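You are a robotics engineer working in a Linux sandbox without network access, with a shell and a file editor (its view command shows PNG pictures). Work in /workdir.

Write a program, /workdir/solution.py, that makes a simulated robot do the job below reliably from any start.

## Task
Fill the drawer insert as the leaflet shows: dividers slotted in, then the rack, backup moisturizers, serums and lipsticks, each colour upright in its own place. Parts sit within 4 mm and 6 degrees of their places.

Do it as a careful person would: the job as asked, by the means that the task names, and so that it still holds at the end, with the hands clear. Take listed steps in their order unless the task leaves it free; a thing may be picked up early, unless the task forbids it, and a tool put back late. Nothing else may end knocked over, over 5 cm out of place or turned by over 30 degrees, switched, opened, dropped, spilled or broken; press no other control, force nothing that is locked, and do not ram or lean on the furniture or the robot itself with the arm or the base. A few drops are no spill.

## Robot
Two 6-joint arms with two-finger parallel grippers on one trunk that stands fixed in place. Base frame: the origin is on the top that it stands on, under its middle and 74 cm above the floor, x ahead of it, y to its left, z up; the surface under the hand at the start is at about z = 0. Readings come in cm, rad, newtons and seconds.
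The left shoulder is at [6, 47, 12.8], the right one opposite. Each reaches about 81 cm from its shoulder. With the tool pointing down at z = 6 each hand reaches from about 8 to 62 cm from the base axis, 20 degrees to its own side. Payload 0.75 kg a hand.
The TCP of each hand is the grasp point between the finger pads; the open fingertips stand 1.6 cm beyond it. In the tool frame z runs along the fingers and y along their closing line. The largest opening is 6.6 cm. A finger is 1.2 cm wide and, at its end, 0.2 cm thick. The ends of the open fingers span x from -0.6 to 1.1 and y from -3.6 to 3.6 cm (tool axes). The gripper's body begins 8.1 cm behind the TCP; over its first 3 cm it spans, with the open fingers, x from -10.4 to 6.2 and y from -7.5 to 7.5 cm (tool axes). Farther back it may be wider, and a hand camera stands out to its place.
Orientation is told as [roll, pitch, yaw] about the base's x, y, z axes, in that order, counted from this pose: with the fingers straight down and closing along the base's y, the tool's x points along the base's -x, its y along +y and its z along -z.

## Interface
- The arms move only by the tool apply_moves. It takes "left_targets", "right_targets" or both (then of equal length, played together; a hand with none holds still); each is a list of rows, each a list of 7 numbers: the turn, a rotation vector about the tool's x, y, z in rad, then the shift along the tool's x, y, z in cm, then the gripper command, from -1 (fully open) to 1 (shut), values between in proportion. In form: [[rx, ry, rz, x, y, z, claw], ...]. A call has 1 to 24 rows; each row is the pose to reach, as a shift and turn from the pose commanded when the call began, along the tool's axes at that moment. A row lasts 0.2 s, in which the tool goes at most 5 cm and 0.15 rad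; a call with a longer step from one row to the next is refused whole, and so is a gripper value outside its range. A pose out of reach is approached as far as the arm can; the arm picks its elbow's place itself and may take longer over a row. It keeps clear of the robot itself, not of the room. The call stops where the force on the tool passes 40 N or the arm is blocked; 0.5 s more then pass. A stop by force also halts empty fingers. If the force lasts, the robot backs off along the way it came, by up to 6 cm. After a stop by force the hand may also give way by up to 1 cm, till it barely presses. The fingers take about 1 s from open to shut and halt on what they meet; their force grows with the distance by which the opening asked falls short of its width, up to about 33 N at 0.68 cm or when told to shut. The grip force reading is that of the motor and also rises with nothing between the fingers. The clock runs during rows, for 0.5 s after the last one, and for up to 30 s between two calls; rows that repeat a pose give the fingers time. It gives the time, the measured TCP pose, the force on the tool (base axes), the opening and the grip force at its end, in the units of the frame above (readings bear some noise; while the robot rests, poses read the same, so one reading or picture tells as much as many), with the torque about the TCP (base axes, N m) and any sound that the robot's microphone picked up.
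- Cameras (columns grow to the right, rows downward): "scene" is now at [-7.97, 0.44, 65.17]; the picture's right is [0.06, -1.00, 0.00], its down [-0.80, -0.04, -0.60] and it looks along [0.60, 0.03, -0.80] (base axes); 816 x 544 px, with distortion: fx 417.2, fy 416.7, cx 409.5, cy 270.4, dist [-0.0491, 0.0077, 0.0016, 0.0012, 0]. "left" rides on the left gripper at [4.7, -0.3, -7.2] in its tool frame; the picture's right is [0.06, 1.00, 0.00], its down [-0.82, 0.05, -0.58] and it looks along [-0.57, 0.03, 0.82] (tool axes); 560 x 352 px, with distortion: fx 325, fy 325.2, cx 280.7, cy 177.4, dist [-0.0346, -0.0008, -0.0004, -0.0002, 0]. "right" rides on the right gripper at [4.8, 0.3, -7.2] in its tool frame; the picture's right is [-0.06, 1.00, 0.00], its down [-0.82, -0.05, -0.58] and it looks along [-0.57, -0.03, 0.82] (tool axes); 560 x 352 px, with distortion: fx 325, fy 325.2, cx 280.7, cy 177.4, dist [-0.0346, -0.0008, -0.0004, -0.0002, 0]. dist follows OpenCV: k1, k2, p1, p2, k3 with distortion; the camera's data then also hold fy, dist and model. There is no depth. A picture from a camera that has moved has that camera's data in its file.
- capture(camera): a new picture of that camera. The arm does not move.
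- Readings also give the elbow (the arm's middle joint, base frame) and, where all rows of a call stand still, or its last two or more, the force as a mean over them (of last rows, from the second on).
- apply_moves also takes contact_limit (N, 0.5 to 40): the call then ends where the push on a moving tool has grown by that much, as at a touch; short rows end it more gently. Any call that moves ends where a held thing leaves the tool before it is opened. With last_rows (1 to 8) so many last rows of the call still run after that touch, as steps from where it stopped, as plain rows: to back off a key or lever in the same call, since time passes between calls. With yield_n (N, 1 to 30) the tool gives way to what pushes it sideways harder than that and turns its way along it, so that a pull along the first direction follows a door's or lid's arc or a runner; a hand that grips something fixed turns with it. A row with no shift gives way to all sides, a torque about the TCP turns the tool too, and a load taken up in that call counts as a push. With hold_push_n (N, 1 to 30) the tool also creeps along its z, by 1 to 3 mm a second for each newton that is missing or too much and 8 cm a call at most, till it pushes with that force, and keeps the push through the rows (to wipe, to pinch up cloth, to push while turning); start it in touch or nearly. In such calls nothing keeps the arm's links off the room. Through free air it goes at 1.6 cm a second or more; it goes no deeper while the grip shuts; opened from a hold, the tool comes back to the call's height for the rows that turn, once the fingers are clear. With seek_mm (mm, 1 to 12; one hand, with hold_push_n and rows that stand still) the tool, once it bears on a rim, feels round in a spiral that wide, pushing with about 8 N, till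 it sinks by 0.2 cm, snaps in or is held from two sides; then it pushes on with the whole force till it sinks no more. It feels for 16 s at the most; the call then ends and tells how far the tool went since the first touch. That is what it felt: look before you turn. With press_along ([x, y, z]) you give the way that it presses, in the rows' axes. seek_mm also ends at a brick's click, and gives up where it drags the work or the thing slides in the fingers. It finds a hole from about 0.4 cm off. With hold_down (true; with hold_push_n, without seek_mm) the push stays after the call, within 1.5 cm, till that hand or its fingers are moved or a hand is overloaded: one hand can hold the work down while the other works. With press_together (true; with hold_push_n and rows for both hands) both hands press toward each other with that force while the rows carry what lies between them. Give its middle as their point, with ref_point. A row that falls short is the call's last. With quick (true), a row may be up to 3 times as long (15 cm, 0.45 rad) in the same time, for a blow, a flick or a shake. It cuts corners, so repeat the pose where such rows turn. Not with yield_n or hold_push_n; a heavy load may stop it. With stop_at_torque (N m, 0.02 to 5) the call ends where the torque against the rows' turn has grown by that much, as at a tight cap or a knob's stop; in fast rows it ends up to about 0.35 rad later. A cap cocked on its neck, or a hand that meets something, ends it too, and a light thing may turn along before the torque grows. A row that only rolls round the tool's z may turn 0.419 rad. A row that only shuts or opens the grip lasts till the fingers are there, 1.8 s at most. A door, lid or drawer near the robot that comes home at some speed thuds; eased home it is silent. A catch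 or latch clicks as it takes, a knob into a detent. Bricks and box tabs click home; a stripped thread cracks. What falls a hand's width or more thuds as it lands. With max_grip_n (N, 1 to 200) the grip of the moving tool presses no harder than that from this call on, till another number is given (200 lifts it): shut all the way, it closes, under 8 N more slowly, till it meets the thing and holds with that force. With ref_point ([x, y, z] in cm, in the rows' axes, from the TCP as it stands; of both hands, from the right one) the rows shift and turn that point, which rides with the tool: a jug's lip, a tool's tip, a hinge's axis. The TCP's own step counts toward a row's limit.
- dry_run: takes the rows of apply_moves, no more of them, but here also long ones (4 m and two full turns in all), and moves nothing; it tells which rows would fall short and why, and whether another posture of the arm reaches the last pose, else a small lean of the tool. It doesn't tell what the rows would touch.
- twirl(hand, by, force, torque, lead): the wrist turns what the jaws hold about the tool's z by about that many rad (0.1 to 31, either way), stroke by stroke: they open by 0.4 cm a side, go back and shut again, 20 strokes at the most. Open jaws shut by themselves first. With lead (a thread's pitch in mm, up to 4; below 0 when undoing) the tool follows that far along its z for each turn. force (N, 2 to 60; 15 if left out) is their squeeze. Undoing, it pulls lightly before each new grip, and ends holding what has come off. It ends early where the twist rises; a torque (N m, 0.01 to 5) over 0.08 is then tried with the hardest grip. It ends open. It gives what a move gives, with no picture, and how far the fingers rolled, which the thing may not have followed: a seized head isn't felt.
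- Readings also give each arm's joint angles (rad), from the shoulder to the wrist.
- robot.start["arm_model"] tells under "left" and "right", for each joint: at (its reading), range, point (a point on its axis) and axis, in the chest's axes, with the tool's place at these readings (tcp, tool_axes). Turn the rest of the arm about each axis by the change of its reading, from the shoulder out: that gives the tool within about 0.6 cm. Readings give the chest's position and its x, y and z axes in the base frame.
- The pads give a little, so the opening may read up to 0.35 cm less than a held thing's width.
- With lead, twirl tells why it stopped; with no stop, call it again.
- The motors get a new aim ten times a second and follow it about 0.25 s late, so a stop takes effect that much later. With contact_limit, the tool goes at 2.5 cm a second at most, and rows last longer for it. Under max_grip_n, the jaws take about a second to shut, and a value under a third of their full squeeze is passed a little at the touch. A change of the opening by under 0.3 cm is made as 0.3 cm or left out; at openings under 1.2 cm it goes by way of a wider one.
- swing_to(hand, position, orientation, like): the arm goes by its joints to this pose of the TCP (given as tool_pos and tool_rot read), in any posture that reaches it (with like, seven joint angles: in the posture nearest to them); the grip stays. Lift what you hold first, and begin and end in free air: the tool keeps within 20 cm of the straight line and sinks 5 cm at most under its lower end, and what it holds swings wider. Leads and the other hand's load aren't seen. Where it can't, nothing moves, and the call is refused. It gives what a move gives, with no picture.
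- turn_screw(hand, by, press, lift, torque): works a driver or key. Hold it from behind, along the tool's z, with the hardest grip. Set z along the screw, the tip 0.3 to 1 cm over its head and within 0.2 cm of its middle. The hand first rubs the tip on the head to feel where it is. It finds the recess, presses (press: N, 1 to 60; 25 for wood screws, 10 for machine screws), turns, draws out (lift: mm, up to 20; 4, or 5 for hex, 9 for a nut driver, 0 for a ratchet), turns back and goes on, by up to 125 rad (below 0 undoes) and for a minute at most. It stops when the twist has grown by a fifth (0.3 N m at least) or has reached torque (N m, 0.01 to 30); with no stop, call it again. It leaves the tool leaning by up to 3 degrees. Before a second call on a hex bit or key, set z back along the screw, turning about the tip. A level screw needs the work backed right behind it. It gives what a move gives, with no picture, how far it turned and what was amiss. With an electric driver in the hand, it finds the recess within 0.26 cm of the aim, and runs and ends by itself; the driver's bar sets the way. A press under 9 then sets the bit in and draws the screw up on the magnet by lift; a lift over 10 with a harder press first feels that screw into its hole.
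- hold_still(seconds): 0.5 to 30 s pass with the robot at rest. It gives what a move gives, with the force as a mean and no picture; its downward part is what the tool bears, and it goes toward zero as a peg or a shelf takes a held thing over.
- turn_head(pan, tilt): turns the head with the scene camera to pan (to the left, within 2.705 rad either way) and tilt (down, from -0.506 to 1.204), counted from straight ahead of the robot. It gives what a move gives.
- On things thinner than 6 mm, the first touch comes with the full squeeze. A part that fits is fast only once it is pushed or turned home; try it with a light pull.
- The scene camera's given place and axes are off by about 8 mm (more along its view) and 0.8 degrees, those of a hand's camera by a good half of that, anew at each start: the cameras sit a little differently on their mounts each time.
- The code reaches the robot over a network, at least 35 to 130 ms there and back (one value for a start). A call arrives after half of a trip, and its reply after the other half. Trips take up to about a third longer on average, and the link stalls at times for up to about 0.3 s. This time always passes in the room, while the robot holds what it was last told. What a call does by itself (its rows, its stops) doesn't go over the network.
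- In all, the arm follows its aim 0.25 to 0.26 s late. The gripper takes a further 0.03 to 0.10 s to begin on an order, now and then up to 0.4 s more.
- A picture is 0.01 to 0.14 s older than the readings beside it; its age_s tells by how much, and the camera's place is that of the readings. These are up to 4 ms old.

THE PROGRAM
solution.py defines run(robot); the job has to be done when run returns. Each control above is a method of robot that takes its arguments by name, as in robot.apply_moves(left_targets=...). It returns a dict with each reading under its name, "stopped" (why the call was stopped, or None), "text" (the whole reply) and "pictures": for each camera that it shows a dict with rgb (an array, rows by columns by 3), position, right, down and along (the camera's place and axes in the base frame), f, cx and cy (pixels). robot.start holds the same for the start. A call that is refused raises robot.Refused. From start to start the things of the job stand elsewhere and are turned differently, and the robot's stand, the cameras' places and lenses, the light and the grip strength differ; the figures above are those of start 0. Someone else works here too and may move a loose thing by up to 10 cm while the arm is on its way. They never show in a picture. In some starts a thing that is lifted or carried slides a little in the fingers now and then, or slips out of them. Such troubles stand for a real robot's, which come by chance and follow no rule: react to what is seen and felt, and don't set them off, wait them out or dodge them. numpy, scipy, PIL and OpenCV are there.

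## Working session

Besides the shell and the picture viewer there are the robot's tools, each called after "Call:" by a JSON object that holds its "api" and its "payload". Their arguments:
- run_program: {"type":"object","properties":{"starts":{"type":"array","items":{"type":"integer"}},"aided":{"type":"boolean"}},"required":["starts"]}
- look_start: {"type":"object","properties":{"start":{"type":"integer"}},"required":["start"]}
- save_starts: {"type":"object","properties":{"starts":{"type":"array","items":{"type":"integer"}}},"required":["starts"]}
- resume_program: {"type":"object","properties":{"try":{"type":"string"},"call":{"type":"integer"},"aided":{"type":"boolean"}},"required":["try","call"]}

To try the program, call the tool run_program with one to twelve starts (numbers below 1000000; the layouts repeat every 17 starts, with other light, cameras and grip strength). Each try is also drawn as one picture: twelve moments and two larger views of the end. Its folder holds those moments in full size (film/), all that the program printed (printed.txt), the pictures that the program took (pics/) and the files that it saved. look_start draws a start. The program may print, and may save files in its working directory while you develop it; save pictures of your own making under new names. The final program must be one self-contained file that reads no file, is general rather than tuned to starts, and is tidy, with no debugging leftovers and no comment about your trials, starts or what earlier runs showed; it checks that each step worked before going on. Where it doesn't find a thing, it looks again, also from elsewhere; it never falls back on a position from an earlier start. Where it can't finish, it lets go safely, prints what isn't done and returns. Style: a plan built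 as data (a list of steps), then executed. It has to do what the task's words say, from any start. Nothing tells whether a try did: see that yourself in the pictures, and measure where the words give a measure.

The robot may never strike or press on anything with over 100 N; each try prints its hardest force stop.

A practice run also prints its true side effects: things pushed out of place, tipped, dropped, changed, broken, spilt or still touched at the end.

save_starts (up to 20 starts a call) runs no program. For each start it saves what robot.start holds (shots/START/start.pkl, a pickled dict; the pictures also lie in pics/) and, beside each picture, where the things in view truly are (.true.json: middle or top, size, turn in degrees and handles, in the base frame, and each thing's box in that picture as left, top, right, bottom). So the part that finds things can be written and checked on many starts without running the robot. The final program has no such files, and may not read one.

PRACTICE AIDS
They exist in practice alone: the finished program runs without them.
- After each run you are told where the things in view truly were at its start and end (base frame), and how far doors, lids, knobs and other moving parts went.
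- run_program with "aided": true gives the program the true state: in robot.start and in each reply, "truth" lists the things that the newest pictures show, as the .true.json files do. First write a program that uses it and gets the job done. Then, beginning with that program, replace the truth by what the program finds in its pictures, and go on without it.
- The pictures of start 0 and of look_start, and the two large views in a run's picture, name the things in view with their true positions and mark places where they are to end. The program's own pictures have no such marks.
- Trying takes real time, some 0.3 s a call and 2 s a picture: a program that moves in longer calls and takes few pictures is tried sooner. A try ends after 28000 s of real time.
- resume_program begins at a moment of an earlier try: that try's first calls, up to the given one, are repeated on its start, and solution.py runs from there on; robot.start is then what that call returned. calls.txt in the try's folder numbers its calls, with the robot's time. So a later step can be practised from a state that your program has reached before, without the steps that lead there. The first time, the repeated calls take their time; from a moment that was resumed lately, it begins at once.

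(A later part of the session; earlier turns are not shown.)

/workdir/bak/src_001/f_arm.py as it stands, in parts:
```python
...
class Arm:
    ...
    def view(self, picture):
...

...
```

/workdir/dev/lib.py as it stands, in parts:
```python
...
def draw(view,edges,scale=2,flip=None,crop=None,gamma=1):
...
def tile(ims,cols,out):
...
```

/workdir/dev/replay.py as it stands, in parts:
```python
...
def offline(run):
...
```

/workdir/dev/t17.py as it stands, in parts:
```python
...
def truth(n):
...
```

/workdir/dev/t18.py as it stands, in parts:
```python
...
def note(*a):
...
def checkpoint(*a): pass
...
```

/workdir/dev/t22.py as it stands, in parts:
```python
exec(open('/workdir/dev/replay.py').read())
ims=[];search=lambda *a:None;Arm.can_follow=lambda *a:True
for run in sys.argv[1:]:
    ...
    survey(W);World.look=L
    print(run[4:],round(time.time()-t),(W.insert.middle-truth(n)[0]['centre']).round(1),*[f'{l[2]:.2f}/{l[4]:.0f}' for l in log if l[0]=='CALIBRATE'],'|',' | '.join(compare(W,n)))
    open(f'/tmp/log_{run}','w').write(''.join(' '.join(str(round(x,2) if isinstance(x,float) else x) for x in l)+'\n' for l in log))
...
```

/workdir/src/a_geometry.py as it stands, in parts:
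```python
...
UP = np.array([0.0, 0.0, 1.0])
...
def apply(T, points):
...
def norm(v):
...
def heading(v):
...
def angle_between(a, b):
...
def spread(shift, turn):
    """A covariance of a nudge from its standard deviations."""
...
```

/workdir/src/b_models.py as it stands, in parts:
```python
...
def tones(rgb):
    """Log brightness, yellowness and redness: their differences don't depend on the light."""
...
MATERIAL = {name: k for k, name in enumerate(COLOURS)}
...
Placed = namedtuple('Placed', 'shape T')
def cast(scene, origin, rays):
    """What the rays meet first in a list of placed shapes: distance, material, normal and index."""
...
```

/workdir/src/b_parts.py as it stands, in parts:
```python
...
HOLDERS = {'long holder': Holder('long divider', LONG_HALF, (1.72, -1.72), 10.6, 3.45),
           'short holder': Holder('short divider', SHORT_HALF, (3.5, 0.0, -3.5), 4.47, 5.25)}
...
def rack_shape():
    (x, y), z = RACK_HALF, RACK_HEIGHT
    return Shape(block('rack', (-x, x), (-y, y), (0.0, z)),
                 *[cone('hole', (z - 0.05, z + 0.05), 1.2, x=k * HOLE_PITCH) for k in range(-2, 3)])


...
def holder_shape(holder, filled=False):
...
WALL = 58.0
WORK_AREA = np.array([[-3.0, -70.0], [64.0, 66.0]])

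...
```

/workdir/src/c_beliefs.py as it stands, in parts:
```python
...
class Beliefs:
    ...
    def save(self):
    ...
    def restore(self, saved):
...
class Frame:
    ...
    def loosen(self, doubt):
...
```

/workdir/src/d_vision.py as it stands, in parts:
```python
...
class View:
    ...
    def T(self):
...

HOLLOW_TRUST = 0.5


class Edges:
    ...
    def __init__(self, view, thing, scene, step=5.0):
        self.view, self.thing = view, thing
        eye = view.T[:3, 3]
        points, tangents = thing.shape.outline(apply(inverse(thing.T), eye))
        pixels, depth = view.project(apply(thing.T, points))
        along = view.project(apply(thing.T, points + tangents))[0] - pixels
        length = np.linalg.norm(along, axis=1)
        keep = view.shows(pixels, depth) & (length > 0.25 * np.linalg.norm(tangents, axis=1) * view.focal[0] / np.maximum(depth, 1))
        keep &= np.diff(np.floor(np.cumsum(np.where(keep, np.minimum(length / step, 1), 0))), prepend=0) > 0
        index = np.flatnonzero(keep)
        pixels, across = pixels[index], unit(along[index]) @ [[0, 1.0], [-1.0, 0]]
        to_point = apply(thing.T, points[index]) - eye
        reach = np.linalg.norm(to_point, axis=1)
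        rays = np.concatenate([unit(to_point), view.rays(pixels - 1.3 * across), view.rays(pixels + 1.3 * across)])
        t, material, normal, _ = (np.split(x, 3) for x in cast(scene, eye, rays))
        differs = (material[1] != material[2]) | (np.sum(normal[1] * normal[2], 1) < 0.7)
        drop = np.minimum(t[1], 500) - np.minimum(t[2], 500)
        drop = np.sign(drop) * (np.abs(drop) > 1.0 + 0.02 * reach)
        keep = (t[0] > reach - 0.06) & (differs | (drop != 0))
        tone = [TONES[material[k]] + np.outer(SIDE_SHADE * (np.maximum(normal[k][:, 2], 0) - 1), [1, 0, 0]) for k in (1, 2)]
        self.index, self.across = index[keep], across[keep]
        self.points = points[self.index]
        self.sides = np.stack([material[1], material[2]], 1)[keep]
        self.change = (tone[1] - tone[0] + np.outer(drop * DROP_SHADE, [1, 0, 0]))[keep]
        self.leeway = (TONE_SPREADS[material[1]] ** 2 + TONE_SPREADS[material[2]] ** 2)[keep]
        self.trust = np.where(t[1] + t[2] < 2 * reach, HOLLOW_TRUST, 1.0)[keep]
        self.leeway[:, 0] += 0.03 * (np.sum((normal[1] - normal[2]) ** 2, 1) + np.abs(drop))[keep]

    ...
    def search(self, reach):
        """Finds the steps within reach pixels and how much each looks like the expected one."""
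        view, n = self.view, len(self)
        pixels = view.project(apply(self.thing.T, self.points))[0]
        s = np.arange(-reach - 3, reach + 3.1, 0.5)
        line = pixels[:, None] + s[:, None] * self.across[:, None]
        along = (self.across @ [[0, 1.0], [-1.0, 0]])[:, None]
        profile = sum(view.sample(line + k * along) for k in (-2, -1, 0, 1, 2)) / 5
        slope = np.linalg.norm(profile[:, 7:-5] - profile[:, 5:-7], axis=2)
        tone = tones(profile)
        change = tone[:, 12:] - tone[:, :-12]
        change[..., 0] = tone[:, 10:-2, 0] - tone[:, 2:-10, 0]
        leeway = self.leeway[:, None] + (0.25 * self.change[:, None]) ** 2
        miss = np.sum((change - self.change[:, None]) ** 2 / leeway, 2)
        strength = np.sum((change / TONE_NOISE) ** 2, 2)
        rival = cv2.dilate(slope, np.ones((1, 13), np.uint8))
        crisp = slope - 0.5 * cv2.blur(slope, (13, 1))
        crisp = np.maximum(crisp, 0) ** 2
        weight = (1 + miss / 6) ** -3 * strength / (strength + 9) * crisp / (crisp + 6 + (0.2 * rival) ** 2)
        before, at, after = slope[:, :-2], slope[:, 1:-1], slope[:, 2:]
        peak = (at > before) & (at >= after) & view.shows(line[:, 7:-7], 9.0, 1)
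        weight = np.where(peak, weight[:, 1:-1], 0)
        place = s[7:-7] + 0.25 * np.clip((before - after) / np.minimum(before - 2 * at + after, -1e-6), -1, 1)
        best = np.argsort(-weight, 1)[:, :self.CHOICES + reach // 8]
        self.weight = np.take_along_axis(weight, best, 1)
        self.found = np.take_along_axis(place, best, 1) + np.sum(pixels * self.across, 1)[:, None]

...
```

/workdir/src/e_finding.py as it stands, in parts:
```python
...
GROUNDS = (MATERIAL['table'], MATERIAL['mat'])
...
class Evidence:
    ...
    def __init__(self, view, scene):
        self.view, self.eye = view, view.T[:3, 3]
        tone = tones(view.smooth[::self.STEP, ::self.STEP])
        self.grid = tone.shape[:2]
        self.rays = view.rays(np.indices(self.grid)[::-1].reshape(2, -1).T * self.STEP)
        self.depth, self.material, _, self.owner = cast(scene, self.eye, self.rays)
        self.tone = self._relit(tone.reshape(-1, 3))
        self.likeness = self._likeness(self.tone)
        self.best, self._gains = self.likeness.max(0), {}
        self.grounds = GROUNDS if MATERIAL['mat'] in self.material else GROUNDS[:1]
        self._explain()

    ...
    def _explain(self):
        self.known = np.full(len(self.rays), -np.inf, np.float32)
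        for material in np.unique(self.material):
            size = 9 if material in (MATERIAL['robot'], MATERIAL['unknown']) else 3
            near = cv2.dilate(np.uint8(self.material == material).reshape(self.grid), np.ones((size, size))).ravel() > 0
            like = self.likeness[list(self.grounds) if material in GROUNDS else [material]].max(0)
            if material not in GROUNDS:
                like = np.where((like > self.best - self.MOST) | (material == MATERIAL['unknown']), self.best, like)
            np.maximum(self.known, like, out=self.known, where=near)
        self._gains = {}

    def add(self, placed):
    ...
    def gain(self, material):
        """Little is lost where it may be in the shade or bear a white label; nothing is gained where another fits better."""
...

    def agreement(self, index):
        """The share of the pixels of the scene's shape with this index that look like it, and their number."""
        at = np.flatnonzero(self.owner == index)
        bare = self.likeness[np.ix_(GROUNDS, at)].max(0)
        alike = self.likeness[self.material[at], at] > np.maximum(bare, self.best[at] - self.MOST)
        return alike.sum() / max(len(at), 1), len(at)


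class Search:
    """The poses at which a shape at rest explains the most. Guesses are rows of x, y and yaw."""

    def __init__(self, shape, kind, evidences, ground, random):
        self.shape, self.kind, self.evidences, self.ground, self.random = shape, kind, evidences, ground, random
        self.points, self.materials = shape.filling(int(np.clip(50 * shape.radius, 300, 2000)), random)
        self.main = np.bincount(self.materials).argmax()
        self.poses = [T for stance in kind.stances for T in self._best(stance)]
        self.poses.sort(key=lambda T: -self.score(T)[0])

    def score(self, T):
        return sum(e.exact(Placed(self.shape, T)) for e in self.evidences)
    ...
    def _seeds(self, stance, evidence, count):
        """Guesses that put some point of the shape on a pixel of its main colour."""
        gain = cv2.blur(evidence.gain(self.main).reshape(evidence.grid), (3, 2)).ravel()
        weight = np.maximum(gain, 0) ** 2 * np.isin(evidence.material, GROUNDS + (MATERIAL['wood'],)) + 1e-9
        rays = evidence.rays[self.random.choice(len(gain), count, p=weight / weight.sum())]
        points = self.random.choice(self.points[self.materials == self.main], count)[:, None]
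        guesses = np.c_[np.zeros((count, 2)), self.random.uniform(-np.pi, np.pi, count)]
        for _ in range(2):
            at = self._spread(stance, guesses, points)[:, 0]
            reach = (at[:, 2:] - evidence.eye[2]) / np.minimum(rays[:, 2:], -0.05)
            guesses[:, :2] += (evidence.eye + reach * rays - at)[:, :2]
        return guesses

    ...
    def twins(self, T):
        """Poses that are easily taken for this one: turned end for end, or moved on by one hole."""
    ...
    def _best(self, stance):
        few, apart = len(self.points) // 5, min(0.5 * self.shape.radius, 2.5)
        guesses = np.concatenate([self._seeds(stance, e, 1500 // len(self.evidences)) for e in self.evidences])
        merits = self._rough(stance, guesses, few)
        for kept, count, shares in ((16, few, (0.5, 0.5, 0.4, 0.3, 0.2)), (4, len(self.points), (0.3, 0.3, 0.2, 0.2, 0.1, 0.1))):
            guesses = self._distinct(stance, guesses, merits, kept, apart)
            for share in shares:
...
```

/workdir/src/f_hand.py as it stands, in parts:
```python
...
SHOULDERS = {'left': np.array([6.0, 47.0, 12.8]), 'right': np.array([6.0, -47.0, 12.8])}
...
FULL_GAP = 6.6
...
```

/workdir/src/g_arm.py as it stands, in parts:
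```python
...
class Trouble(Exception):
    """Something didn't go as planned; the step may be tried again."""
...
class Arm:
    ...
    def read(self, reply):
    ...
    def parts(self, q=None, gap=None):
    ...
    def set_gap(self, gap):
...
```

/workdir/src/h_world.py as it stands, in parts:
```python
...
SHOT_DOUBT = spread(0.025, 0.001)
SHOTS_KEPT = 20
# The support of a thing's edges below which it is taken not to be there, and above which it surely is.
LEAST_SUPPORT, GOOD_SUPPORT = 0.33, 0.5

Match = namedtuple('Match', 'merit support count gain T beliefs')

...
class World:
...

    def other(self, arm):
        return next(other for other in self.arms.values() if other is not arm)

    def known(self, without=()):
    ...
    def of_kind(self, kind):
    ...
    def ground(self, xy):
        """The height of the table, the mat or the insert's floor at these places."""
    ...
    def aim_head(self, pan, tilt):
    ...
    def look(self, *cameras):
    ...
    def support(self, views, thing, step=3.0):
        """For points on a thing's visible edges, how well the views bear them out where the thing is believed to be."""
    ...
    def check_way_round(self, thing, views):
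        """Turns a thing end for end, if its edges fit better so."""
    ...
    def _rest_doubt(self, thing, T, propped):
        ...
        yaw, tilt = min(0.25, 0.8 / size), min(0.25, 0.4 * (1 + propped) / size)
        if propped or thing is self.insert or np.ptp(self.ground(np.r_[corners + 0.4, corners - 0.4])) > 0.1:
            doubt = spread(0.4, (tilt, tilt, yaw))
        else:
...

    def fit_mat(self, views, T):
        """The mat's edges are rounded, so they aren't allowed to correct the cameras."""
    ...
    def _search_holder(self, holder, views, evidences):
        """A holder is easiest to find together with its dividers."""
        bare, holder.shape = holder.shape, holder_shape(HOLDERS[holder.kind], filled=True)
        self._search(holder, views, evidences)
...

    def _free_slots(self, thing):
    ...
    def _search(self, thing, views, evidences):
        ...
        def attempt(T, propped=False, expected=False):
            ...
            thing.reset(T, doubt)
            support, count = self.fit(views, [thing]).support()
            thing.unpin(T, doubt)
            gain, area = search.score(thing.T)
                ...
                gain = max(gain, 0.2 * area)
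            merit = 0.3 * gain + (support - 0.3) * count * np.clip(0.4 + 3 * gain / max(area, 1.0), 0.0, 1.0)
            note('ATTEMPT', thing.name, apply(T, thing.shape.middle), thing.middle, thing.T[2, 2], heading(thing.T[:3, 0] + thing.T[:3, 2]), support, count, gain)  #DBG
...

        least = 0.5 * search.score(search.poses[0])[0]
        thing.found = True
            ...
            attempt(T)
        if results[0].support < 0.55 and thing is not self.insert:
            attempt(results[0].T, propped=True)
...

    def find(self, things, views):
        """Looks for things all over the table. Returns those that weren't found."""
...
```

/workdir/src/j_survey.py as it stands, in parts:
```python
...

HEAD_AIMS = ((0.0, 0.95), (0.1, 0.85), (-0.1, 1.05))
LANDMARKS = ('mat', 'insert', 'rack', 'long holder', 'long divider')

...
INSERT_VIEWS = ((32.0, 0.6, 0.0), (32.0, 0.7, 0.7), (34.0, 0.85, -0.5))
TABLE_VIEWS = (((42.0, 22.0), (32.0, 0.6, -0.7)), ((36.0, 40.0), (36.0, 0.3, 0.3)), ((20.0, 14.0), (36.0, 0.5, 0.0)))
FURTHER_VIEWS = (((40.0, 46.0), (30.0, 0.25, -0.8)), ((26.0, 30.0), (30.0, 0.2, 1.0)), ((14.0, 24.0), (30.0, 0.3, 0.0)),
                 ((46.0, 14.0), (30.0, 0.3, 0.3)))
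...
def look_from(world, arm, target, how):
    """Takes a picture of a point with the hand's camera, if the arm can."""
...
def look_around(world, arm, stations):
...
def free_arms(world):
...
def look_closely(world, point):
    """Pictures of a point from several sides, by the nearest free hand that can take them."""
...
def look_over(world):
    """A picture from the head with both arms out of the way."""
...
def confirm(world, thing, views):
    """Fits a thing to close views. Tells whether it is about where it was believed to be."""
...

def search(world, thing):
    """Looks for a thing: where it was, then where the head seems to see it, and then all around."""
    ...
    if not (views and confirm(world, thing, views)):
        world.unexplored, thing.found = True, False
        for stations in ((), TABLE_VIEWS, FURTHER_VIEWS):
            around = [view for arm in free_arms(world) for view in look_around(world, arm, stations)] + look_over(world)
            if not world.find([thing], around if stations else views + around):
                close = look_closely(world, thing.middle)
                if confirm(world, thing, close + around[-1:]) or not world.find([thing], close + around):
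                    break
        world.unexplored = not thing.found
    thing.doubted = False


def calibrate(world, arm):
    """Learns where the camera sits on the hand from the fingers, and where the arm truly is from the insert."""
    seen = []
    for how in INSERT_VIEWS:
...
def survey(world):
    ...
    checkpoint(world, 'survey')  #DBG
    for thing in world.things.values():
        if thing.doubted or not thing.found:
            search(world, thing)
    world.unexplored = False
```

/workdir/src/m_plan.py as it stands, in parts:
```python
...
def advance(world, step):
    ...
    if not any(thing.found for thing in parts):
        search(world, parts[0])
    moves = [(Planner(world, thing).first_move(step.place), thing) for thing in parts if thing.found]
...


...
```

```bash
cd /workdir && python3 - <<'E'
def sub(f,a,b,n=1):
    s=open('src/'+f).read();assert s.count(a)>=1,(f,a);assert n==0 or s.count(a)==n,(f,a,s.count(a));open('src/'+f,'w').write(s.replace(a,b))
sub('b_parts.py',"(z - 0.05, z + 0.05), 1.2,","(z - 0.05, z + 0.05), 1.13,")
sub('d_vision.py',"HOLLOW_TRUST = 0.5\n","# Hollow edges, the holes' bevelled rims and edges in glare are less sharply placed than others.\nSOFT_TRUST, GLARE = 0.5, 238\n")
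sub('d_vision.py',"self.trust = np.where(t[1] + t[2] < 2 * reach, HOLLOW_TRUST, 1.0)[keep]","self.trust = np.where((t[1] + t[2] < 2 * reach)[keep] | np.any(self.sides == MATERIAL['hole'], 1), SOFT_TRUST, 1.0)")
sub('d_vision.py',"""        tone = tones(profile)
""","""        self.trust[profile[:, np.abs(s) <= 3].mean(2).max(1) > GLARE] = SOFT_TRUST
        tone = tones(profile)
""")
sub('d_vision.py',"view, n = self.view, len(self)\n","view = self.view\n")
sub('h_world.py',"Match = namedtuple('Match', 'merit support count gain T beliefs')","Match = namedtuple('Match', 'sound merit support T beliefs')")
sub('h_world.py',"if propped or thing is self.insert or np.ptp","if propped or np.ptp")
sub('h_world.py',"support, count = self.fit(views, [thing]).support()\n            thing.unpin","support, count = self.fit(views, [thing], tries=3 if thing in (self.insert, self.rack) else 1).support()\n            thing.unpin")
s=open('src/h_world.py').read()
a=s.index("            merit = 0.3 * gain + (support - 0.3)");b=s.index("        least = 0.5 * search.score")
s=s[:a]+'''            rate = gain / max(area, 1.0)
            merit = 0.3 * gain + (support - 0.3) * count * np.clip(0.4 + 3 * rate, 0.2, 1.0)
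            sound = count >= 12 and rate > 0.02 and support + 0.25 * min(rate, 1.0) > 0.6 or count >= 100 and support > 0.75
            note('ATTEMPT', thing.name, apply(T, thing.shape.middle), thing.middle, thing.T[2, 2], heading(thing.T[:3, 0] + thing.T[:3, 2]), support, count, rate, merit)  #DBG
            results.append(Match(sound, merit - propped * (0.04 * abs(merit) + 6), support, thing.T, self.beliefs.save()))
            results.sort(key=lambda match: -match.merit - 6 * match.sound)

'''+s[b:]
a=s.index("        if results[0].support < 0.55 and thing is not self.insert:");b=s.index("    def find(self")
s=s[:a]+'''        T = results[0].T
        if thing is self.insert:
            results.clear()
        if not results or results[0].support < 0.55:
            attempt(T, propped=True)
        best = results[0]
        thing.found, thing.doubted = best.sound, best.sound and best.support < GOOD_SUPPORT
        self.beliefs.restore(best.beliefs if thing.found else before)
        note('SEARCH', thing.name, thing.found, thing.middle, f'tilt {np.degrees(angle_between(thing.T[:3, 2], UP)):.0f} sup {best.support:.2f}', np.round([r[1] for r in results]))  #DBG

'''+s[b:]
open('src/h_world.py','w').write(s)
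s=open('src/j_survey.py').read()
a=s.index("def search(world, thing):")
s=s[:a]+'''def search(world, things):
    """Looks for things: where they were, then where the head seems to see them, and then all around."""
    views = []
    for thing in things:
        if thing.found:
            views = look_closely(world, thing.middle)
            thing.found = bool(views) and confirm(world, thing, views)
    for stations in ((), TABLE_VIEWS, FURTHER_VIEWS):
        missing = [thing for thing in things if not thing.found]
        if missing:
            world.unexplored = True
            around = [view for arm in free_arms(world) for view in look_around(world, arm, stations)]
            world.find(missing, (around or views) + look_over(world))
            for thing in world.known():
                if thing in missing:
                    views = look_closely(world, thing.middle) + world.look('scene')
                    if not confirm(world, thing, views):
                        world.find([thing], views)
    world.unexplored = not all(thing.found for thing in world.things.values())
    for thing in things:
        thing.doubted = False


def calibrate(world, arm):
    """Learns where the camera sits on the hand from the fingers, and where the arm truly is from the insert."""
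    seen = []
    for how in INSERT_VIEWS:
        views = look_from(world, arm, world.insert.middle + SHOULDERS[arm.side] * [0.0, 0.1, 0.0], how)
        if views and not seen:
            for gap in (4.3, 2.3, FULL_GAP):
                arm.set_gap(gap)
                views = world.look(arm.side)
                fit = world.fit(views, arm.fingers.values())
                note('FINGERS', arm.side, fit.support())  #DBG
        if views:
            fit = world.fit(views, world.known([world.mat]), 4, 3 if seen else 12)
            note('SEARCH', 'CALIBRATE', arm.side, *fit.support(), norm(fit.moved), arm.joints.local)  #DBG
            seen += views
    return seen


def take_bearings(world):
    """Finds the insert and calibrates the arms, afresh with another aim of the head if the pictures disagree.

    Returns the hands' views of the insert, and those of the table."""
    blank = world.beliefs.save()
    for (pan, tilt), least in HEAD_AIMS:
        world.forget(blank)
        world.aim_head(pan, tilt)
        world.find([thing for thing in world.things.values() if thing.kind in LANDMARKS], look_over(world))
        if world.mat.found and world.insert.found:
            close, views, world.rack.found = [], [], False
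            for arm in world.arms.values():
                close += calibrate(world, arm)
                views += look_around(world, arm, TABLE_VIEWS)
            world.check_way_round(world.insert, close)
            note('SEARCH', 'BEARINGS', np.array([world.support([view], world.insert).mean() for view in close]), world.support(close, world.insert).mean())  #DBG
            if close and world.support(close, world.insert).mean() > least:
                return close, views
    raise Trouble('the insert on its mat is not to be seen')


def survey(world):
    close, views = take_bearings(world)
    views += world.look('scene')
    world.fit_mat(views, world.mat.T)
    world.find([thing for thing in world.things.values() if not thing.found], views)
    for thing in world.known():
        if thing.kind == 'short divider':
            world.fit(close, [thing])
            world.check_way_round(thing, close + views)
    checkpoint(world, 'survey')  #DBG
    search(world, [thing for thing in world.things.values() if thing.doubted or not thing.found])
'''
s=s.replace("HEAD_AIMS = ((0.0, 0.95), (0.1, 0.85), (-0.1, 1.05))\n","# The head's pan and tilt for one try after another, and the least support that the insert's edges must then get.\nHEAD_AIMS = (((0.0, 0.95), 0.62), ((0.1, 0.85), 0.55), ((-0.1, 1.05), 0.4))\n")
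open('src/j_survey.py','w').write(s)
sub('h_world.py','''    def other(self, arm):
''','''    def forget(self, beliefs):
        self.beliefs.restore(beliefs)
        for thing in self.things.values():
            thing.found = thing.doubted = False
        for arm in self.arms.values():
            arm.read(self.robot.hold_still(seconds=0.5))

    def other(self, arm):
''')
sub('m_plan.py','''    for thing in world.things.values():
        if thing.doubted:
            search(world, thing)
''','''    search(world, [thing for thing in world.things.values() if thing.doubted])
''')
sub('m_plan.py',"search(world, parts[0])","search(world, parts)")
E
grep -n "def read" -A16 src/g_arm.py | head -3
```

```text
45:    def read(self, reply):
46-        for frame in self.camera.beliefs.frames:
47-            if frame.parent is self.camera:
```

```bash
cd /workdir && python3 - <<'E'
def sub(f,a,b,n=1):
    s=open('src/'+f).read();assert s.count(a)>=1,(f,a);assert n==0 or s.count(a)==n,(f,a,s.count(a));open('src/'+f,'w').write(s.replace(a,b))
sub('h_world.py','''        for arm in self.arms.values():
            arm.read(self.robot.hold_still(seconds=0.5))
''','')
sub('h_world.py','''        """A holder is easiest to find together with its dividers."""
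        bare, holder.shape = holder.shape, holder_shape(HOLDERS[holder.kind], filled=True)''','''        """A holder is easiest to find together with its dividers, as long as none has been taken out."""
        filled = not any(thing.placed for thing in self.of_kind(HOLDERS[holder.kind].holds))
        bare, holder.shape = holder.shape, holder_shape(HOLDERS[holder.kind], filled)''')
sub('j_survey.py',"HEAD_AIMS = (((0.0, 0.95), 0.62)","HEAD_AIMS = (((0.0, 0.95), 0.62)")
E
sed -i "s/^ims=\[\];search=/HEAD_AIMS=(((0,.95),0.),);ims=[];search=/; s/for l in log if l\[0\]=='CALIBRATE'\],/for l in log if l[0]=='CALIBRATE'],*[f'B{l[2]:.2f}' for l in log if l[0]=='BEARINGS'],/" dev/t22.py
cat > dev/all22.sh <<'E'
export OMP_NUM_THREADS=1; cd /workdir
(python3 dev/t22.py 010_start{2,1} 009_start{18,19,20,22,23,24,26} 008_start{0,8} 013_start0 > /tmp/o1 2>&1 &  python3 dev/t22.py 009_start{29,21,30,32} 008_start{10,11,14,16} 015_start{42,45,49} >/tmp/o2 2>&1; wait; cat /tmp/o1 /tmp/o2)
E
timeout 575 bash dev/all22.sh | cut -c1-330
```

```text
start2 44 [-0.   0.3 -0. ] 0.55/3 0.69/5 0.54/3 0.67/4 0.74/3 0.73/3 B0.68 | 
start1 41 [-0.5 -0.1 -0.1] 0.70/5 0.86/3 0.76/2 0.81/4 0.82/3 0.79/2 B0.81 | black lipstick MISSING
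start18 42 [-0.3 -0.2 -0.1] 0.65/3 0.85/2 0.76/2 0.83/3 0.80/3 0.77/3 B0.78 | black lipstick MISSING
start19 40 [-0.1  0.3 -0.1] 0.69/2 0.81/3 0.65/2 0.71/4 0.79/3 0.76/2 B0.73 | 
start20 40 [-0.2 -0.8 -0.1] 0.69/3 0.85/2 0.77/2 0.67/3 0.81/4 0.67/2 B0.77 | 
start22 42 [-0.1 -0.  -0. ] 0.68/4 0.82/3 0.67/3 0.79/4 0.79/3 0.73/2 B0.75 | 
start23 42 [ 0.  -0.3 -0.1] 0.63/4 0.84/3 0.66/2 0.75/4 0.78/3 0.78/2 B0.76 | black lipstick MISSING
start24 41 [ 0.6  0.1 -0. ] 0.72/3 0.86/3 0.71/2 0.64/2 0.82/2 0.68/3 B0.78 | 
start26 41 [-0.  -0.4 -0. ] 0.68/4 0.83/3 0.70/2 0.79/3 0.78/3 0.71/2 B0.75 | 
start0 42 [ 0.3 -0.  -0.1] 0.55/3 0.70/2 0.62/3 0.71/3 0.77/3 0.65/2 B0.72 | 
start8 39 [-0.5  0.  -0. ] 0.69/3 0.86/2 0.75/2 0.73/3 0.79/3 0.68/2 B0.77 | 
start0 39 [0.2 0.2 0.1] 0.61/7 0.61/6 0.59/4 0.57/4 0.58/6 0.58/5 B0.66 | yellow serum off [ 2.4  2.9 -3.3] tilt 87/0 yaw 0
start29 41 [ 0.1 -0.1 -0. ] 0.66/2 0.80/2 0.72/1 0.61/3 0.72/2 0.59/4 B0.75 | short divider off [-0.   3.5  0. ] tilt 0/0 yaw 0 | short holder MISSING
start21 37 [-1.   0.5 -0.1] 0.71/4 0.82/4 0.67/2 0.69/3 0.84/2 0.77/3 B0.76 | 
start30 41 [-0.3  0.1 -0. ] 0.73/3 0.75/3 0.69/3 0.74/4 0.79/3 0.65/2 B0.75 | 
start32 40 [-0.4  0.3 -0. ] 0.67/3 0.81/2 0.62/2 0.73/3 0.80/3 0.76/3 B0.72 | 
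start10 42 [-0.2 -0.1 -0. ] 0.68/3 0.85/2 0.78/2 0.70/3 0.81/3 0.69/2 B0.77 | blue jar off [ 0.4  0.4 -0.4] tilt 7/21 yaw 0 | black serum MISSING
start11 42 [-0.4  0.2 -0. ] 0.67/3 0.75/3 0.71/2 0.65/4 0.70/2 0.78/2 B0.70 | 
start14 43 [-0.3 -0.2 -0.1] 0.59/4 0.83/3 0.70/2 0.70/3 0.78/3 0.64/2 B0.73 | brown serum off [-0.   0.1  0.5] tilt 5/0 yaw 0
start16 41 [-0.5  0.3 -0.1] 0.69/3 0.83/3 0.71/2 0.82/3 0.80/2 0.78/3 B0.79 | 
start42 38 [-0.2 -0.  -0.1] 0.64/4 0.82/3 0.63/2 0.76/4 0.76/4 0.73/2 B0.72 | 
start45 41 [ 0.   0.1 -0. ] 0.71/3 0.77/3 0.75/2 0.60/3 0.76/3 0.69/2 B0.70 | 
start49 38 [-0.3  0.3 -0. ] 0.66/2 0.81/3 0.62/2 0.70/4 0.78/3 0.70/2 B0.70 | 
```

```bash
cd /workdir && cp -r src bak/src_010; head -32 /tmp/log_013_start0 | cut -c1-150; echo; head -22 /tmp/log_010_start2 | cut -c1-150
```

```text
mat [34.542  6.037] 0.66
insert [39.261  5.418  2.787] [39.417  5.865  2.786] 1.0 0.01 0.75 383 1.77 470.5
insert [40.601  4.99   2.787] [40.028  5.9    2.736] 1.0 -3.13 0.71 299 1.79 428.89
insert [46.252  2.686  2.787] [46.269  1.52   2.599] 1.0 -1.56 0.39 287 1.27 227.32
insert [39.447  5.866  2.786] [39.471  5.96   2.786] 1.0 -3.13 0.71 327 1.74 428.38
insert [39.417  5.865  2.786] [39.952  5.626  2.742] 1.0 0.02 0.77 354 1.83 477.56
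insert True [39.952  5.626  2.742] tilt 1 sup 0.77 [452.]
rack [ 35.967 -38.58    2.075] [ 34.813 -37.552   2.425] 1.0 0.57 0.9 138 1.01 128.28
rack [ 39.246 -34.836   2.527] [ 39.585 -35.122   2.651] 1.0 0.6 0.69 121 0.89 88.13
rack [ 30.38  -40.268   2.323] [ 30.849 -40.736   2.383] 1.0 0.59 0.66 139 0.69 81.54
rack True [ 34.813 -37.552   2.425] tilt 2 sup 0.90 [128.  88.  82.]
long holder [23.296  6.129  2.3  ] [23.361  6.275  2.298] 1.0 -1.57 0.76 255 1.3 157.13
long holder True [23.361  6.275  2.298] tilt 0 sup 0.76 [157.]
long divider 1 [25.081  6.28   2.298] [25.023  6.246  2.298] 1.0 -1.57 0.91 113 1.47 88.7
long divider 1 [21.641  6.271  2.297] [21.599  6.218  2.297] 1.0 -1.57 0.69 113 1.36 62.02
long divider 1 [25.002  6.084  2.3  ] [25.014  6.226  2.3  ] 1.0 1.57 0.91 112 1.41 87.91
long divider 1 [21.664  6.313  2.3  ] [21.616  6.214  2.3  ] 1.0 1.57 0.71 119 1.36 66.11
long divider 1 True [25.023  6.246  2.298] tilt 0 sup 0.91 [89. 88. 66. 62.]
long divider 2 [21.595  6.272  2.298] [21.565  6.227  2.298] 1.0 -1.57 0.69 113 1.35 61.89
long divider 2 [21.546  6.2    2.3  ] [21.569  6.201  2.3  ] 1.0 1.57 0.7 120 1.36 66.35
long divider 2 True [21.569  6.201  2.3  ] tilt 0 sup 0.70 [66. 62.]
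CALIBRATE left 0.61 784 6.97 [-0.002 -0.008 -0.004  0.013 -0.021  0.054]
CALIBRATE left 0.61 919 6.32 [ 0.001 -0.008 -0.005  0.012 -0.016  0.047]
CALIBRATE left 0.59 709 4.36 [ 0.004 -0.009 -0.002  0.012 -0.025  0.058]
CALIBRATE right 0.57 735 4.27 [ 0.007  0.004  0.001 -0.029 -0.047 -0.026]
CALIBRATE right 0.58 895 5.62 [ 0.003  0.001  0.001 -0.022 -0.036 -0.034]
CALIBRATE right 0.58 673 5.34 [ 0.001 -0.002  0.002 -0.018 -0.032 -0.04 ]
WAY insert [2869.7 2045.4]
BEARINGS [0.574 0.751 0.694 0.622 0.665 0.629] 0.66
mat [35.439  5.443] 0.7
rack [ 35.42  -37.202   2.975] [ 34.778 -37.657   3.149] 1.0 -2.63 0.86 675 1.41 535.73
rack [ 30.29  -40.284   3.142] [ 30.263 -40.329   3.199] 1.0 -2.64 0.67 608 0.87 316.72

mat [34.901  5.663] 0.68
insert [41.387  6.435  2.787] [40.29   6.005  2.601] 1.0 -3.13 0.7 300 1.23 330.13
insert [43.475  6.637  2.787] [42.287  8.462  2.927] 1.0 1.57 0.41 265 0.9 168.0
insert [46.113  6.165  2.787] [45.585  9.047  2.566] 1.0 1.56 0.4 288 1.02 174.55
insert [40.26   6.005  2.601] [40.101  5.968  2.6  ] 1.0 -0.0 0.73 350 1.19 353.56
insert [40.101  5.968  2.6  ] [40.091  6.019  2.448] 1.0 -0.0 0.76 344 1.2 361.67
insert True [40.091  6.019  2.448] tilt 1 sup 0.76 [341.]
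rack [ 35.893 -33.435   2.975] [ 37.193 -34.013   2.974] 1.0 0.0 0.93 139 0.65 115.84
rack [ 42.393 -34.011   2.977] [ 42.64  -34.047   2.836] 1.0 -0.01 0.81 110 0.46 73.84
rack [ 31.993 -34.015   2.971] [ 32.079 -34.002   2.818] 1.0 -0.0 0.7 146 0.48 78.86
rack True [ 37.193 -34.013   2.974] tilt 0 sup 0.93 [116.  79.  74.]
long holder [23.574  5.692  2.3  ] [23.486  5.839  2.297] 1.0 1.57 0.85 264 0.36 155.59
long holder True [23.486  5.839  2.297] tilt 0 sup 0.85 [156.]
long divider 1 [21.766  5.835  2.296] [21.732  5.734  2.297] 1.0 1.58 0.88 116 0.27 71.02
long divider 1 [25.206  5.843  2.298] [25.097  5.727  2.298] 1.0 1.57 0.87 115 0.2 68.17
long divider 1 [22.163  5.78   2.3  ] [21.78   5.729  2.301] 1.0 1.58 0.88 118 0.27 72.02
long divider 1 [25.854  5.746  2.3  ] [25.165  5.738  2.3  ] 1.0 -1.57 0.87 112 0.4 69.43
long divider 1 True [21.78   5.729  2.301] tilt 0 sup 0.88 [72. 71. 69. 68.]
long divider 2 [25.215  5.804  2.298] [25.112  5.693  2.298] 1.0 1.57 0.88 115 0.28 71.39
long divider 2 [25.865  5.928  2.3  ] [25.18   5.699  2.3  ] 1.0 1.57 0.87 112 0.4 69.55
long divider 2 [24.554 38.616  2.3  ] [24.655 38.113  2.246] 1.0 1.74 0.12 107 0.24 -15.66
long divider 2 [22.342 40.727  2.3  ] [21.835 41.502  2.299] 1.0 1.33 0.17 116 0.2 -13.75
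```

```bash
cd /workdir && grep "black lip" /tmp/log_009_start18 /tmp/log_009_start23 | cut -d: -f2 | cut -c1-150; grep "black serum" /tmp/log_008_start10 | cut -c1-150; grep -E "^short" /tmp/log_009_start29 | cut -c1-150
```

```text
black lipstick [36.978 29.827  1.82 ] [36.605 29.996  1.809] -0.0 -1.85 0.39 122 0.18 11.49
black lipstick [36.561 27.718  1.82 ] [36.983 28.051  1.825] -0.0 0.63 0.0 55 0.0 -6.6
black lipstick [36.605 29.996  1.809] [36.501 29.725  1.786] -0.0 1.28 0.0 99 0.0 -11.88
black lipstick [36.605 29.996  1.809] [36.659 29.677  0.76 ] -0.26 -1.81 0.41 97 -0.01 3.98
black lipstick False [0.    0.    3.715] tilt 0 sup 0.39 [ 11.  -2.  -7. -12.]
black lipstick [ 26.573 -31.863   1.82 ] [ 27.161 -31.304   1.829] 0.0 -0.01 0.38 142 0.39 15.25
black lipstick [ 27.809 -32.054   1.82 ] [ 29.06  -31.339   1.823] -0.0 3.13 0.36 144 0.36 12.36
black lipstick [ 27.161 -31.304   1.829] [ 27.12  -31.307   1.818] -0.0 3.14 0.37 147 0.41 14.43
black lipstick [ 27.161 -31.304   1.829] [ 27.261 -31.119   1.383] -0.0 -0.03 0.48 137 0.26 28.33
black lipstick False [0.    0.    3.715] tilt 0 sup 0.48 [21. 15. 14. 12.]
black serum [ 31.866 -20.636   2.69 ] [ 32.367 -20.642   2.702] 0.0 2.36 0.32 153 0.17 5.32
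black serum [ 32.042 -20.678   5.435] [ 31.849 -20.351   5.465] 1.0 -3.03 0.29 171 0.12 1.03
black serum [ 34.685 -22.948   2.702] [ 34.232 -22.483   2.714] 0.0 -0.78 0.29 131 0.37 4.81
black serum [ 32.367 -20.642   2.702] [ 32.529 -20.774   2.701] 0.06 2.38 0.3 151 0.16 2.46
black serum False [0.    0.    4.535] tilt 0 sup 0.32 [ 5.  5.  1. -4.]
short holder [  4.704 -52.423   1.4  ] [  4.642 -52.712   1.4  ] 1.0 2.93 0.0 0 -0.01 -0.0
short holder [  4.642 -52.712   1.4  ] [  4.642 -52.712   1.4  ] 1.0 2.93 0.0 0 -0.01 -0.0
short holder False [0.  0.  1.4] tilt 0 sup 0.00 [-0. -6.]
short divider 1 [ -2.657 -19.51    1.4  ] [ -3.603 -19.467   1.404] 1.0 -1.65 0.07 181 0.88 -35.0
short divider 1 [ -2.676 -18.49    1.4  ] [ -3.507 -18.169   1.405] 1.0 1.5 0.08 181 0.8 -33.34
short divider 1 [ 43.166 -14.399   2.3  ] [ 43.808 -14.512   2.309] 1.0 -3.14 0.58 197 0.34 60.07
short divider 1 [ 43.808 -14.512   2.309] [ 43.751 -14.493   2.319] 1.0 0.01 0.59 201 0.37 63.08
short divider 1 True [ 43.751 -14.493   2.319] tilt 0 sup 0.59 [ 63.  60. -33. -35.]
short divider 2 [ -2.763 -18.688   1.4  ] [ -4.016 -18.659   1.397] 1.0 1.52 0.09 181 0.69 -33.16
short divider 2 [ -2.716 -18.852   1.4  ] [ -4.05  -18.783   1.397] 1.0 -1.63 0.08 183 0.66 -34.84
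short divider 2 [ 43.426 -21.427   2.3  ] [ 43.63  -21.415   2.3  ] 1.0 3.13 0.56 149 0.63 46.02
short divider 2 [ 43.63  -21.415   2.3  ] [ 43.672 -21.412   2.298] 1.0 -0.01 0.58 151 0.63 49.69
short divider 2 True [ 43.672 -21.412   2.298] tilt 0 sup 0.58 [ 50.  46. -33. -35.]
short divider 3 [ -2.698 -21.441   1.4  ] [ -4.576 -21.534   1.396] 1.0 -1.71 0.08 171 0.48 -34.56
short divider 3 [ -2.756 -18.677   1.4  ] [ -4.021 -18.659   1.396] 1.0 1.52 0.09 181 0.69 -32.37
short divider 3 [ -2.751 -19.22    1.4  ] [ -4.031 -18.796   1.397] 1.0 -1.63 0.09 185 0.68 -34.34
short divider 3 [ -4.021 -18.659   1.396] [ -5.774 -18.628   1.397] 1.0 -1.53 0.18 176 -0.09 -4.83
short divider 3 [ -5.774 -18.628   1.397] [ -5.611 -18.97    1.101] 1.0 -1.55 0.26 160 -0.09 -1.79
short divider 3 False [0.  0.  1.4] tilt 0 sup 0.18 [ -5.  -8. -32. -34. -35.]
```

```bash
cd /workdir && export OMP_NUM_THREADS=1 && cat > dev/t34.py <<'E'
"""t34.py RUN 'thing' : gain maps in the survey's views just before its search"""
exec(open('/workdir/dev/replay.py').read())
search=lambda *a:None;Arm.can_follow=lambda *a:True;HEAD_AIMS=(((0,.95),0.),)
W=offline(sys.argv[1]);name=sys.argv[2];S=World._search
class Stop(Exception): pass
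def _s(s,thing,views,ev):
    if thing.name==name and len(views)>1: s.vs=views;s.ev=ev;raise Stop
    S(s,thing,views,ev)
World._search=_s
try: survey(W)
except Stop: pass
ims=[]
for e in W.ev:
    g=e.gain(MATERIAL[name]).reshape(e.grid);im=draw(e.view,[],1,False,gamma=.7).astype(float);g=cv2.resize(g,im.shape[1::-1],interpolation=cv2.INTER_NEAREST)
    a=np.clip(g/2.5,0,1)[...,None]*.7;im=(im*(1-a)+a*np.array([255,0,255])).astype(np.uint8)
    ims.append(im[150:502,240:800] if e.view.camera=='scene' and len(sys.argv)<4 else im[150:502,20:580] if e.view.camera=='scene' else im[::-1,::-1])
tile([ims[i] for i in ((3,4,5,6) if len(sys.argv)<4 else (0,1,2,6))],2,sys.argv[1][4:]+'.png')
E
(python3 dev/t34.py 009_start18 "black lipstick" & python3 dev/t34.py 009_start23 "black lipstick"; wait); python3 -c "
import cv2,numpy as np
cv2.imwrite('v/a.png',np.vstack([cv2.imread('start18.png'),cv2.imread('start23.png')]))"; rm start18.png start23.png; python3 -c "
exec(open('dev/t18.py').read())
print([(t['centre'],t['tilt']) for t in truth(10)][11])"
```

```text
([29.5, 25.4, 5.4], 0)
```

View /workdir/v/a.png

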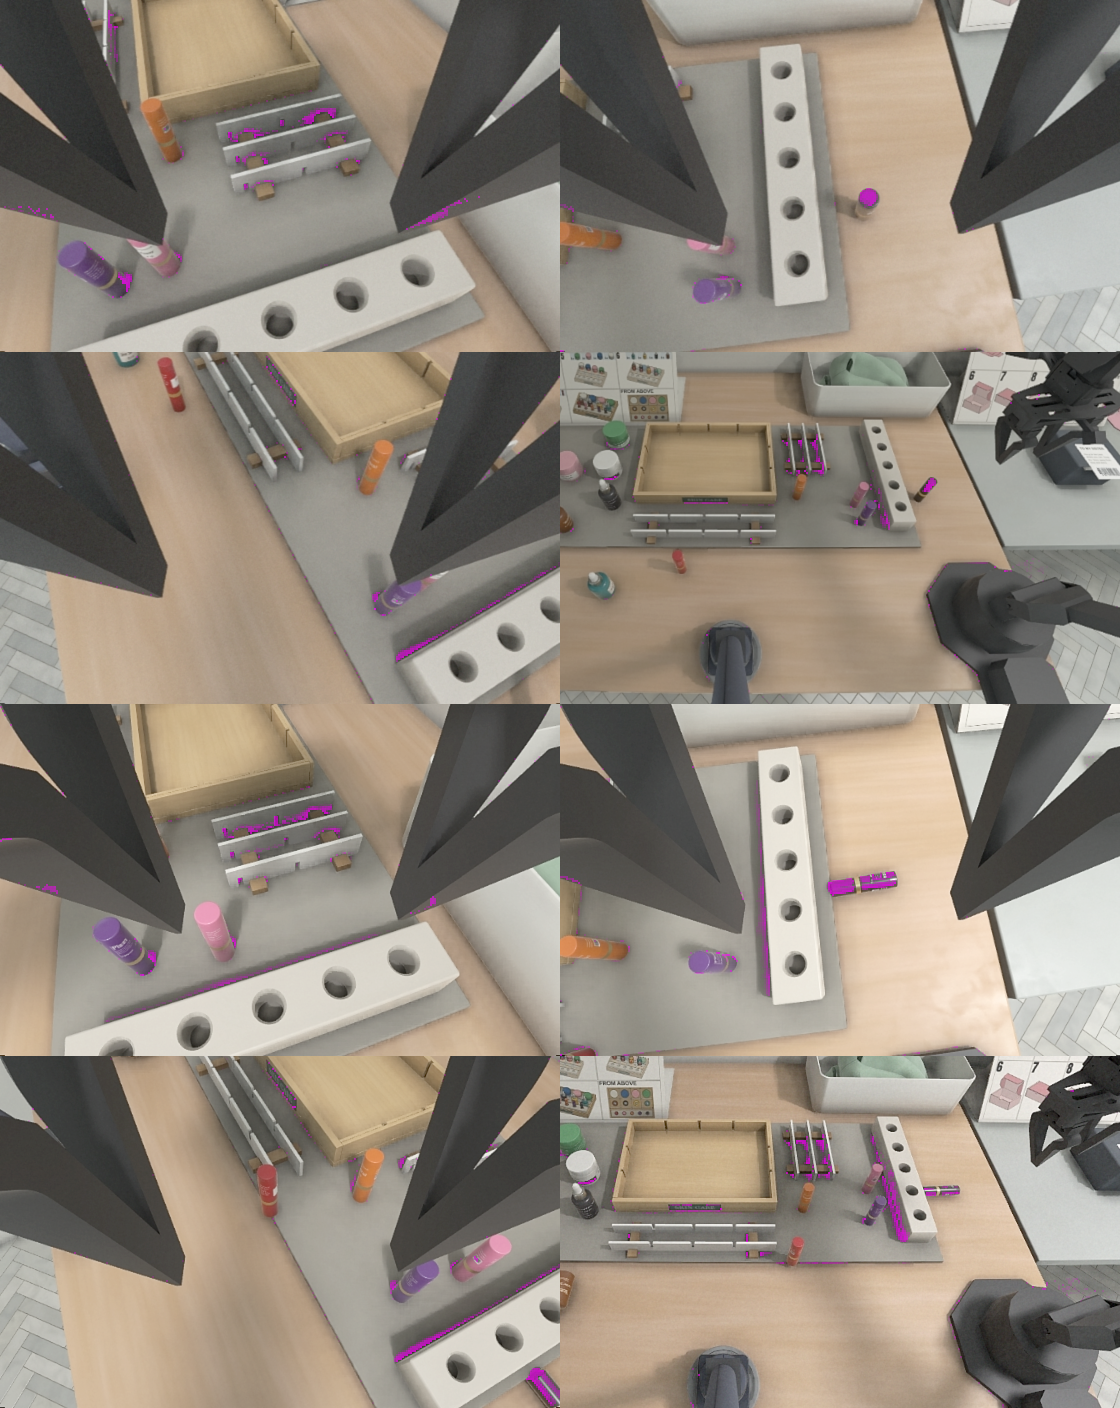

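```bash
cd /workdir && python3 - <<'E'
def sub(f,a,b,n=1):
    s=open('src/'+f).read();assert s.count(a)>=1,(f,a);assert n==0 or s.count(a)==n,(f,a,s.count(a));open('src/'+f,'w').write(s.replace(a,b))
s=open('src/e_finding.py').read()
a=s.index("    def agreement(self");b=s.index("class Search:")
s=s[:a]+'''    def dismiss(self, material, placed):
        """Takes away what speaks for a material around a shape that was not borne out."""
        covered = np.uint8(cast([placed], self.eye, self.rays)[0] < self.depth + 1.0).reshape(self.grid)
        gain = self.gain(material)
        np.minimum(gain, 0.0, out=gain, where=cv2.dilate(covered, np.ones((7, 7))).ravel() > 0)


'''+s[b:]
open('src/e_finding.py','w').write(s)
sub('e_finding.py',"self.depth, self.material, _, self.owner = cast(scene, self.eye, self.rays)\n","self.depth, self.material, _, _ = cast(scene, self.eye, self.rays)\n        self.glaring = view.smooth[::self.STEP, ::self.STEP, :2].min(2).ravel() > GLARE\n")
sub('e_finding.py',"""            np.maximum(self.known, like, out=self.known, where=near)
""","""            np.maximum(self.known, like, out=self.known, where=near)
        np.copyto(self.known, self.best, where=self.glaring & (self.material == MATERIAL['table']))
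""")
sub('e_finding.py','''        gain = cv2.blur(evidence.gain(self.main).reshape(evidence.grid), (3, 2)).ravel()
        weight = np.maximum(gain, 0) ** 2 * np.isin(evidence.material, GROUNDS + (MATERIAL['wood'],)) + 1e-9
        rays = evidence.rays[self.random.choice(len(gain), count, p=weight / weight.sum())]''','''        gain = np.maximum(cv2.blur(evidence.gain(self.main).reshape(evidence.grid), (3, 2)), 0)
        weight = (gain ** 2 / (cv2.blur(gain, (21, 21)) + 0.3)).ravel() * np.isin(evidence.material, GROUNDS + (MATERIAL['wood'],)) + 1e-9
        rays = evidence.rays[self.random.choice(len(weight), count, p=weight / weight.sum())]''')
sub('e_finding.py','"""Guesses that put some point of the shape on a pixel of its main colour."""','"""Guesses that put some point of the shape on a pixel of its main colour; small patches get their share."""')
sub('e_finding.py',"1500 // len","2400 // len")
sub('b_parts.py',"WORK_AREA = np.array([[-3.0,","WORK_AREA = np.array([[1.0,")
s=open('src/h_world.py').read()
a=s.index("        least = 0.5 * search.score");b=s.index("        T = results[0].T\n")
s=s[:a]+'''        thing.found = True
        for T in self._free_slots(thing):
            attempt(T, expected=True)
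        for _ in range(SEARCH_ROUNDS):
            least = 0.5 * search.score(search.poses[0])[0]
            likely = search.poses[:1] + [T for T in search.poses[1:4] if search.score(T)[0] >= least]
            for T in likely:
                attempt(T)
            for T in search.twins(results[0].T):
                attempt(T)
            if results[0].sound and results[0].support > GOOD_SUPPORT:
                break
            search.dismiss(likely)
'''+s[b:]
open('src/h_world.py','w').write(s)
sub('h_world.py',"SHOTS_KEPT = 20\n","SHOTS_KEPT, SEARCH_ROUNDS = 20, 4\n")
sub('h_world.py',"""        if propped or np.ptp(self.ground(np.r_[corners + 0.4, corners - 0.4])) > 0.1:
            doubt = spread(0.4, (tilt, tilt, yaw))
""","""        step = np.ptp(self.ground(np.r_[corners + 0.4, corners - 0.4]))
        if propped or step > 0.1:
            doubt = spread((0.4, 0.4, max(0.4, step)), (tilt, tilt, yaw))
""")
sub('e_finding.py','''        self.poses = [T for stance in kind.stances for T in self._best(stance)]
        self.poses.sort(key=lambda T: -self.score(T)[0])

''','''        self.dismiss([])

    def dismiss(self, poses):
        """Searches anew, leaving out what these poses explain."""
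        for evidence, T in product(self.evidences, poses):
            evidence.dismiss(self.main, Placed(self.shape, T))
        self.poses = sorted((T for stance in self.kind.stances for T in self._best(stance)), key=lambda T: -self.score(T)[0])

''')
sub('j_survey.py','''            close, views, world.rack.found = [], [], False
''','''            close, views, world.rack.found = [], [], False
            for frame in [world.head, world.insert]:
                frame.loosen(ROUGHLY_SEEN)
            for thing in world.known([world.mat, world.insert]):
                thing.loosen(ROUGHLY_SEEN * np.diag([1, 1, 0, 0, 0, 1]))
''')
sub('j_survey.py',"LANDMARKS = (","ROUGHLY_SEEN = spread(0.25, 0.006)\nLANDMARKS = (")
sub('j_survey.py','''    world.fit_mat(views, world.mat.T)
''','''    world.fit(close + views, world.known([world.mat]))
    world.fit_mat(views, world.mat.T)
''')
E
grep -n "def cast" -A22 src/b_models.py | head -40; (bash dev/all22.sh > /tmp/all22.txt 2>&1; echo finished >> /tmp/all22.txt) &
sleep 2
```

```text
215:def cast(scene, origin, rays):
216-    """What the rays meet first in a list of placed shapes: distance, material, normal and index."""
217-    n = len(rays)
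218-    depth, material = np.full(n, np.inf), np.full(n, MATERIAL['unknown'])
219-    normal, owner = np.tile(UP, (n, 1)), np.full(n, -1)
220-    for index, (shape, T) in enumerate(scene):
221-        R = T[:3, :3]
222-        to_middle = apply(T, shape.middle) - origin
223-        near = np.flatnonzero(to_middle @ to_middle - (rays @ to_middle) ** 2 < shape.radius ** 2)
224-        if len(near):
225-            for t, kind, facing in shape.hits((origin - T[:3, 3]) @ R, rays[near] @ R):
226-                closer = t < depth[near]
227-                at = near[closer]
228-                depth[at], material[at], normal[at], owner[at] = t[closer], kind[closer], facing[closer] @ R.T, index
229-    return depth, material, normal, owner
230-
231-
```

```bash
cd /workdir && pkill -f t22.py; sleep 1; sed -i 's/world.fit(close + views, world.known(\[world.mat\]))/world.fit(views, world.known([world.mat]))/' src/j_survey.py && timeout 578 bash dev/all22.sh | cut -c1-250
```

```text
(no output)
```

```bash
cat /tmp/o1 /tmp/o2 | cut -c1-250; pgrep -f t22.py
```

```text
start29 59 [ 0.  -0.1  0. ] 0.71/4 0.67/3 0.67/2 0.60/3 0.61/2 0.56/4 B0.75 | short divider off [0.  3.5 0. ] tilt 0/0 yaw -0
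start21 44 [-0.9  0.5 -0.1] 0.71/3 0.80/3 0.66/3 0.70/3 0.83/3 0.76/3 B0.76 | 
start30 48 [-0.3  0.1 -0. ] 0.73/2 0.74/3 0.68/3 0.74/4 0.79/3 0.66/2 B0.75 | 
start32 49 [-0.4  0.3 -0. ] 0.65/2 0.82/3 0.61/2 0.74/3 0.80/3 0.75/3 B0.73 | 
start10 46 [-0.2 -0.1 -0. ] 0.70/2 0.85/2 0.77/2 0.70/3 0.81/3 0.69/3 B0.77 | blue jar off [ 0.4  0.4 -0.4] tilt 8/21 yaw 0
start11 48 [-0.3  0.2 -0. ] 0.63/3 0.76/4 0.72/3 0.61/2 0.69/2 0.77/1 B0.70 | 
start14 52 [-0.3 -0.2 -0.1] 0.60/3 0.82/4 0.70/2 0.70/3 0.78/3 0.65/2 B0.73 | 
start16 51 [-0.4  0.2 -0. ] 0.70/3 0.83/3 0.71/3 0.82/3 0.81/2 0.77/3 B0.79 | 
start42 67 [-0.3 -0.1  0. ] 0.64/3 0.81/4 0.63/2 0.76/3 0.75/1 0.50/3 B0.70 | short divider MISSING | pink lipstick MISSING | orange lipstick MISSING | purple lipstick MISSING
start45 48 [-0.   0.1 -0. ] 0.71/2 0.76/4 0.74/3 0.61/4 0.76/3 0.70/2 B0.70 | 
start49 45 [-0.3  0.3 -0. ] 0.67/2 0.80/3 0.61/2 0.70/4 0.78/3 0.70/2 B0.70 | 
```

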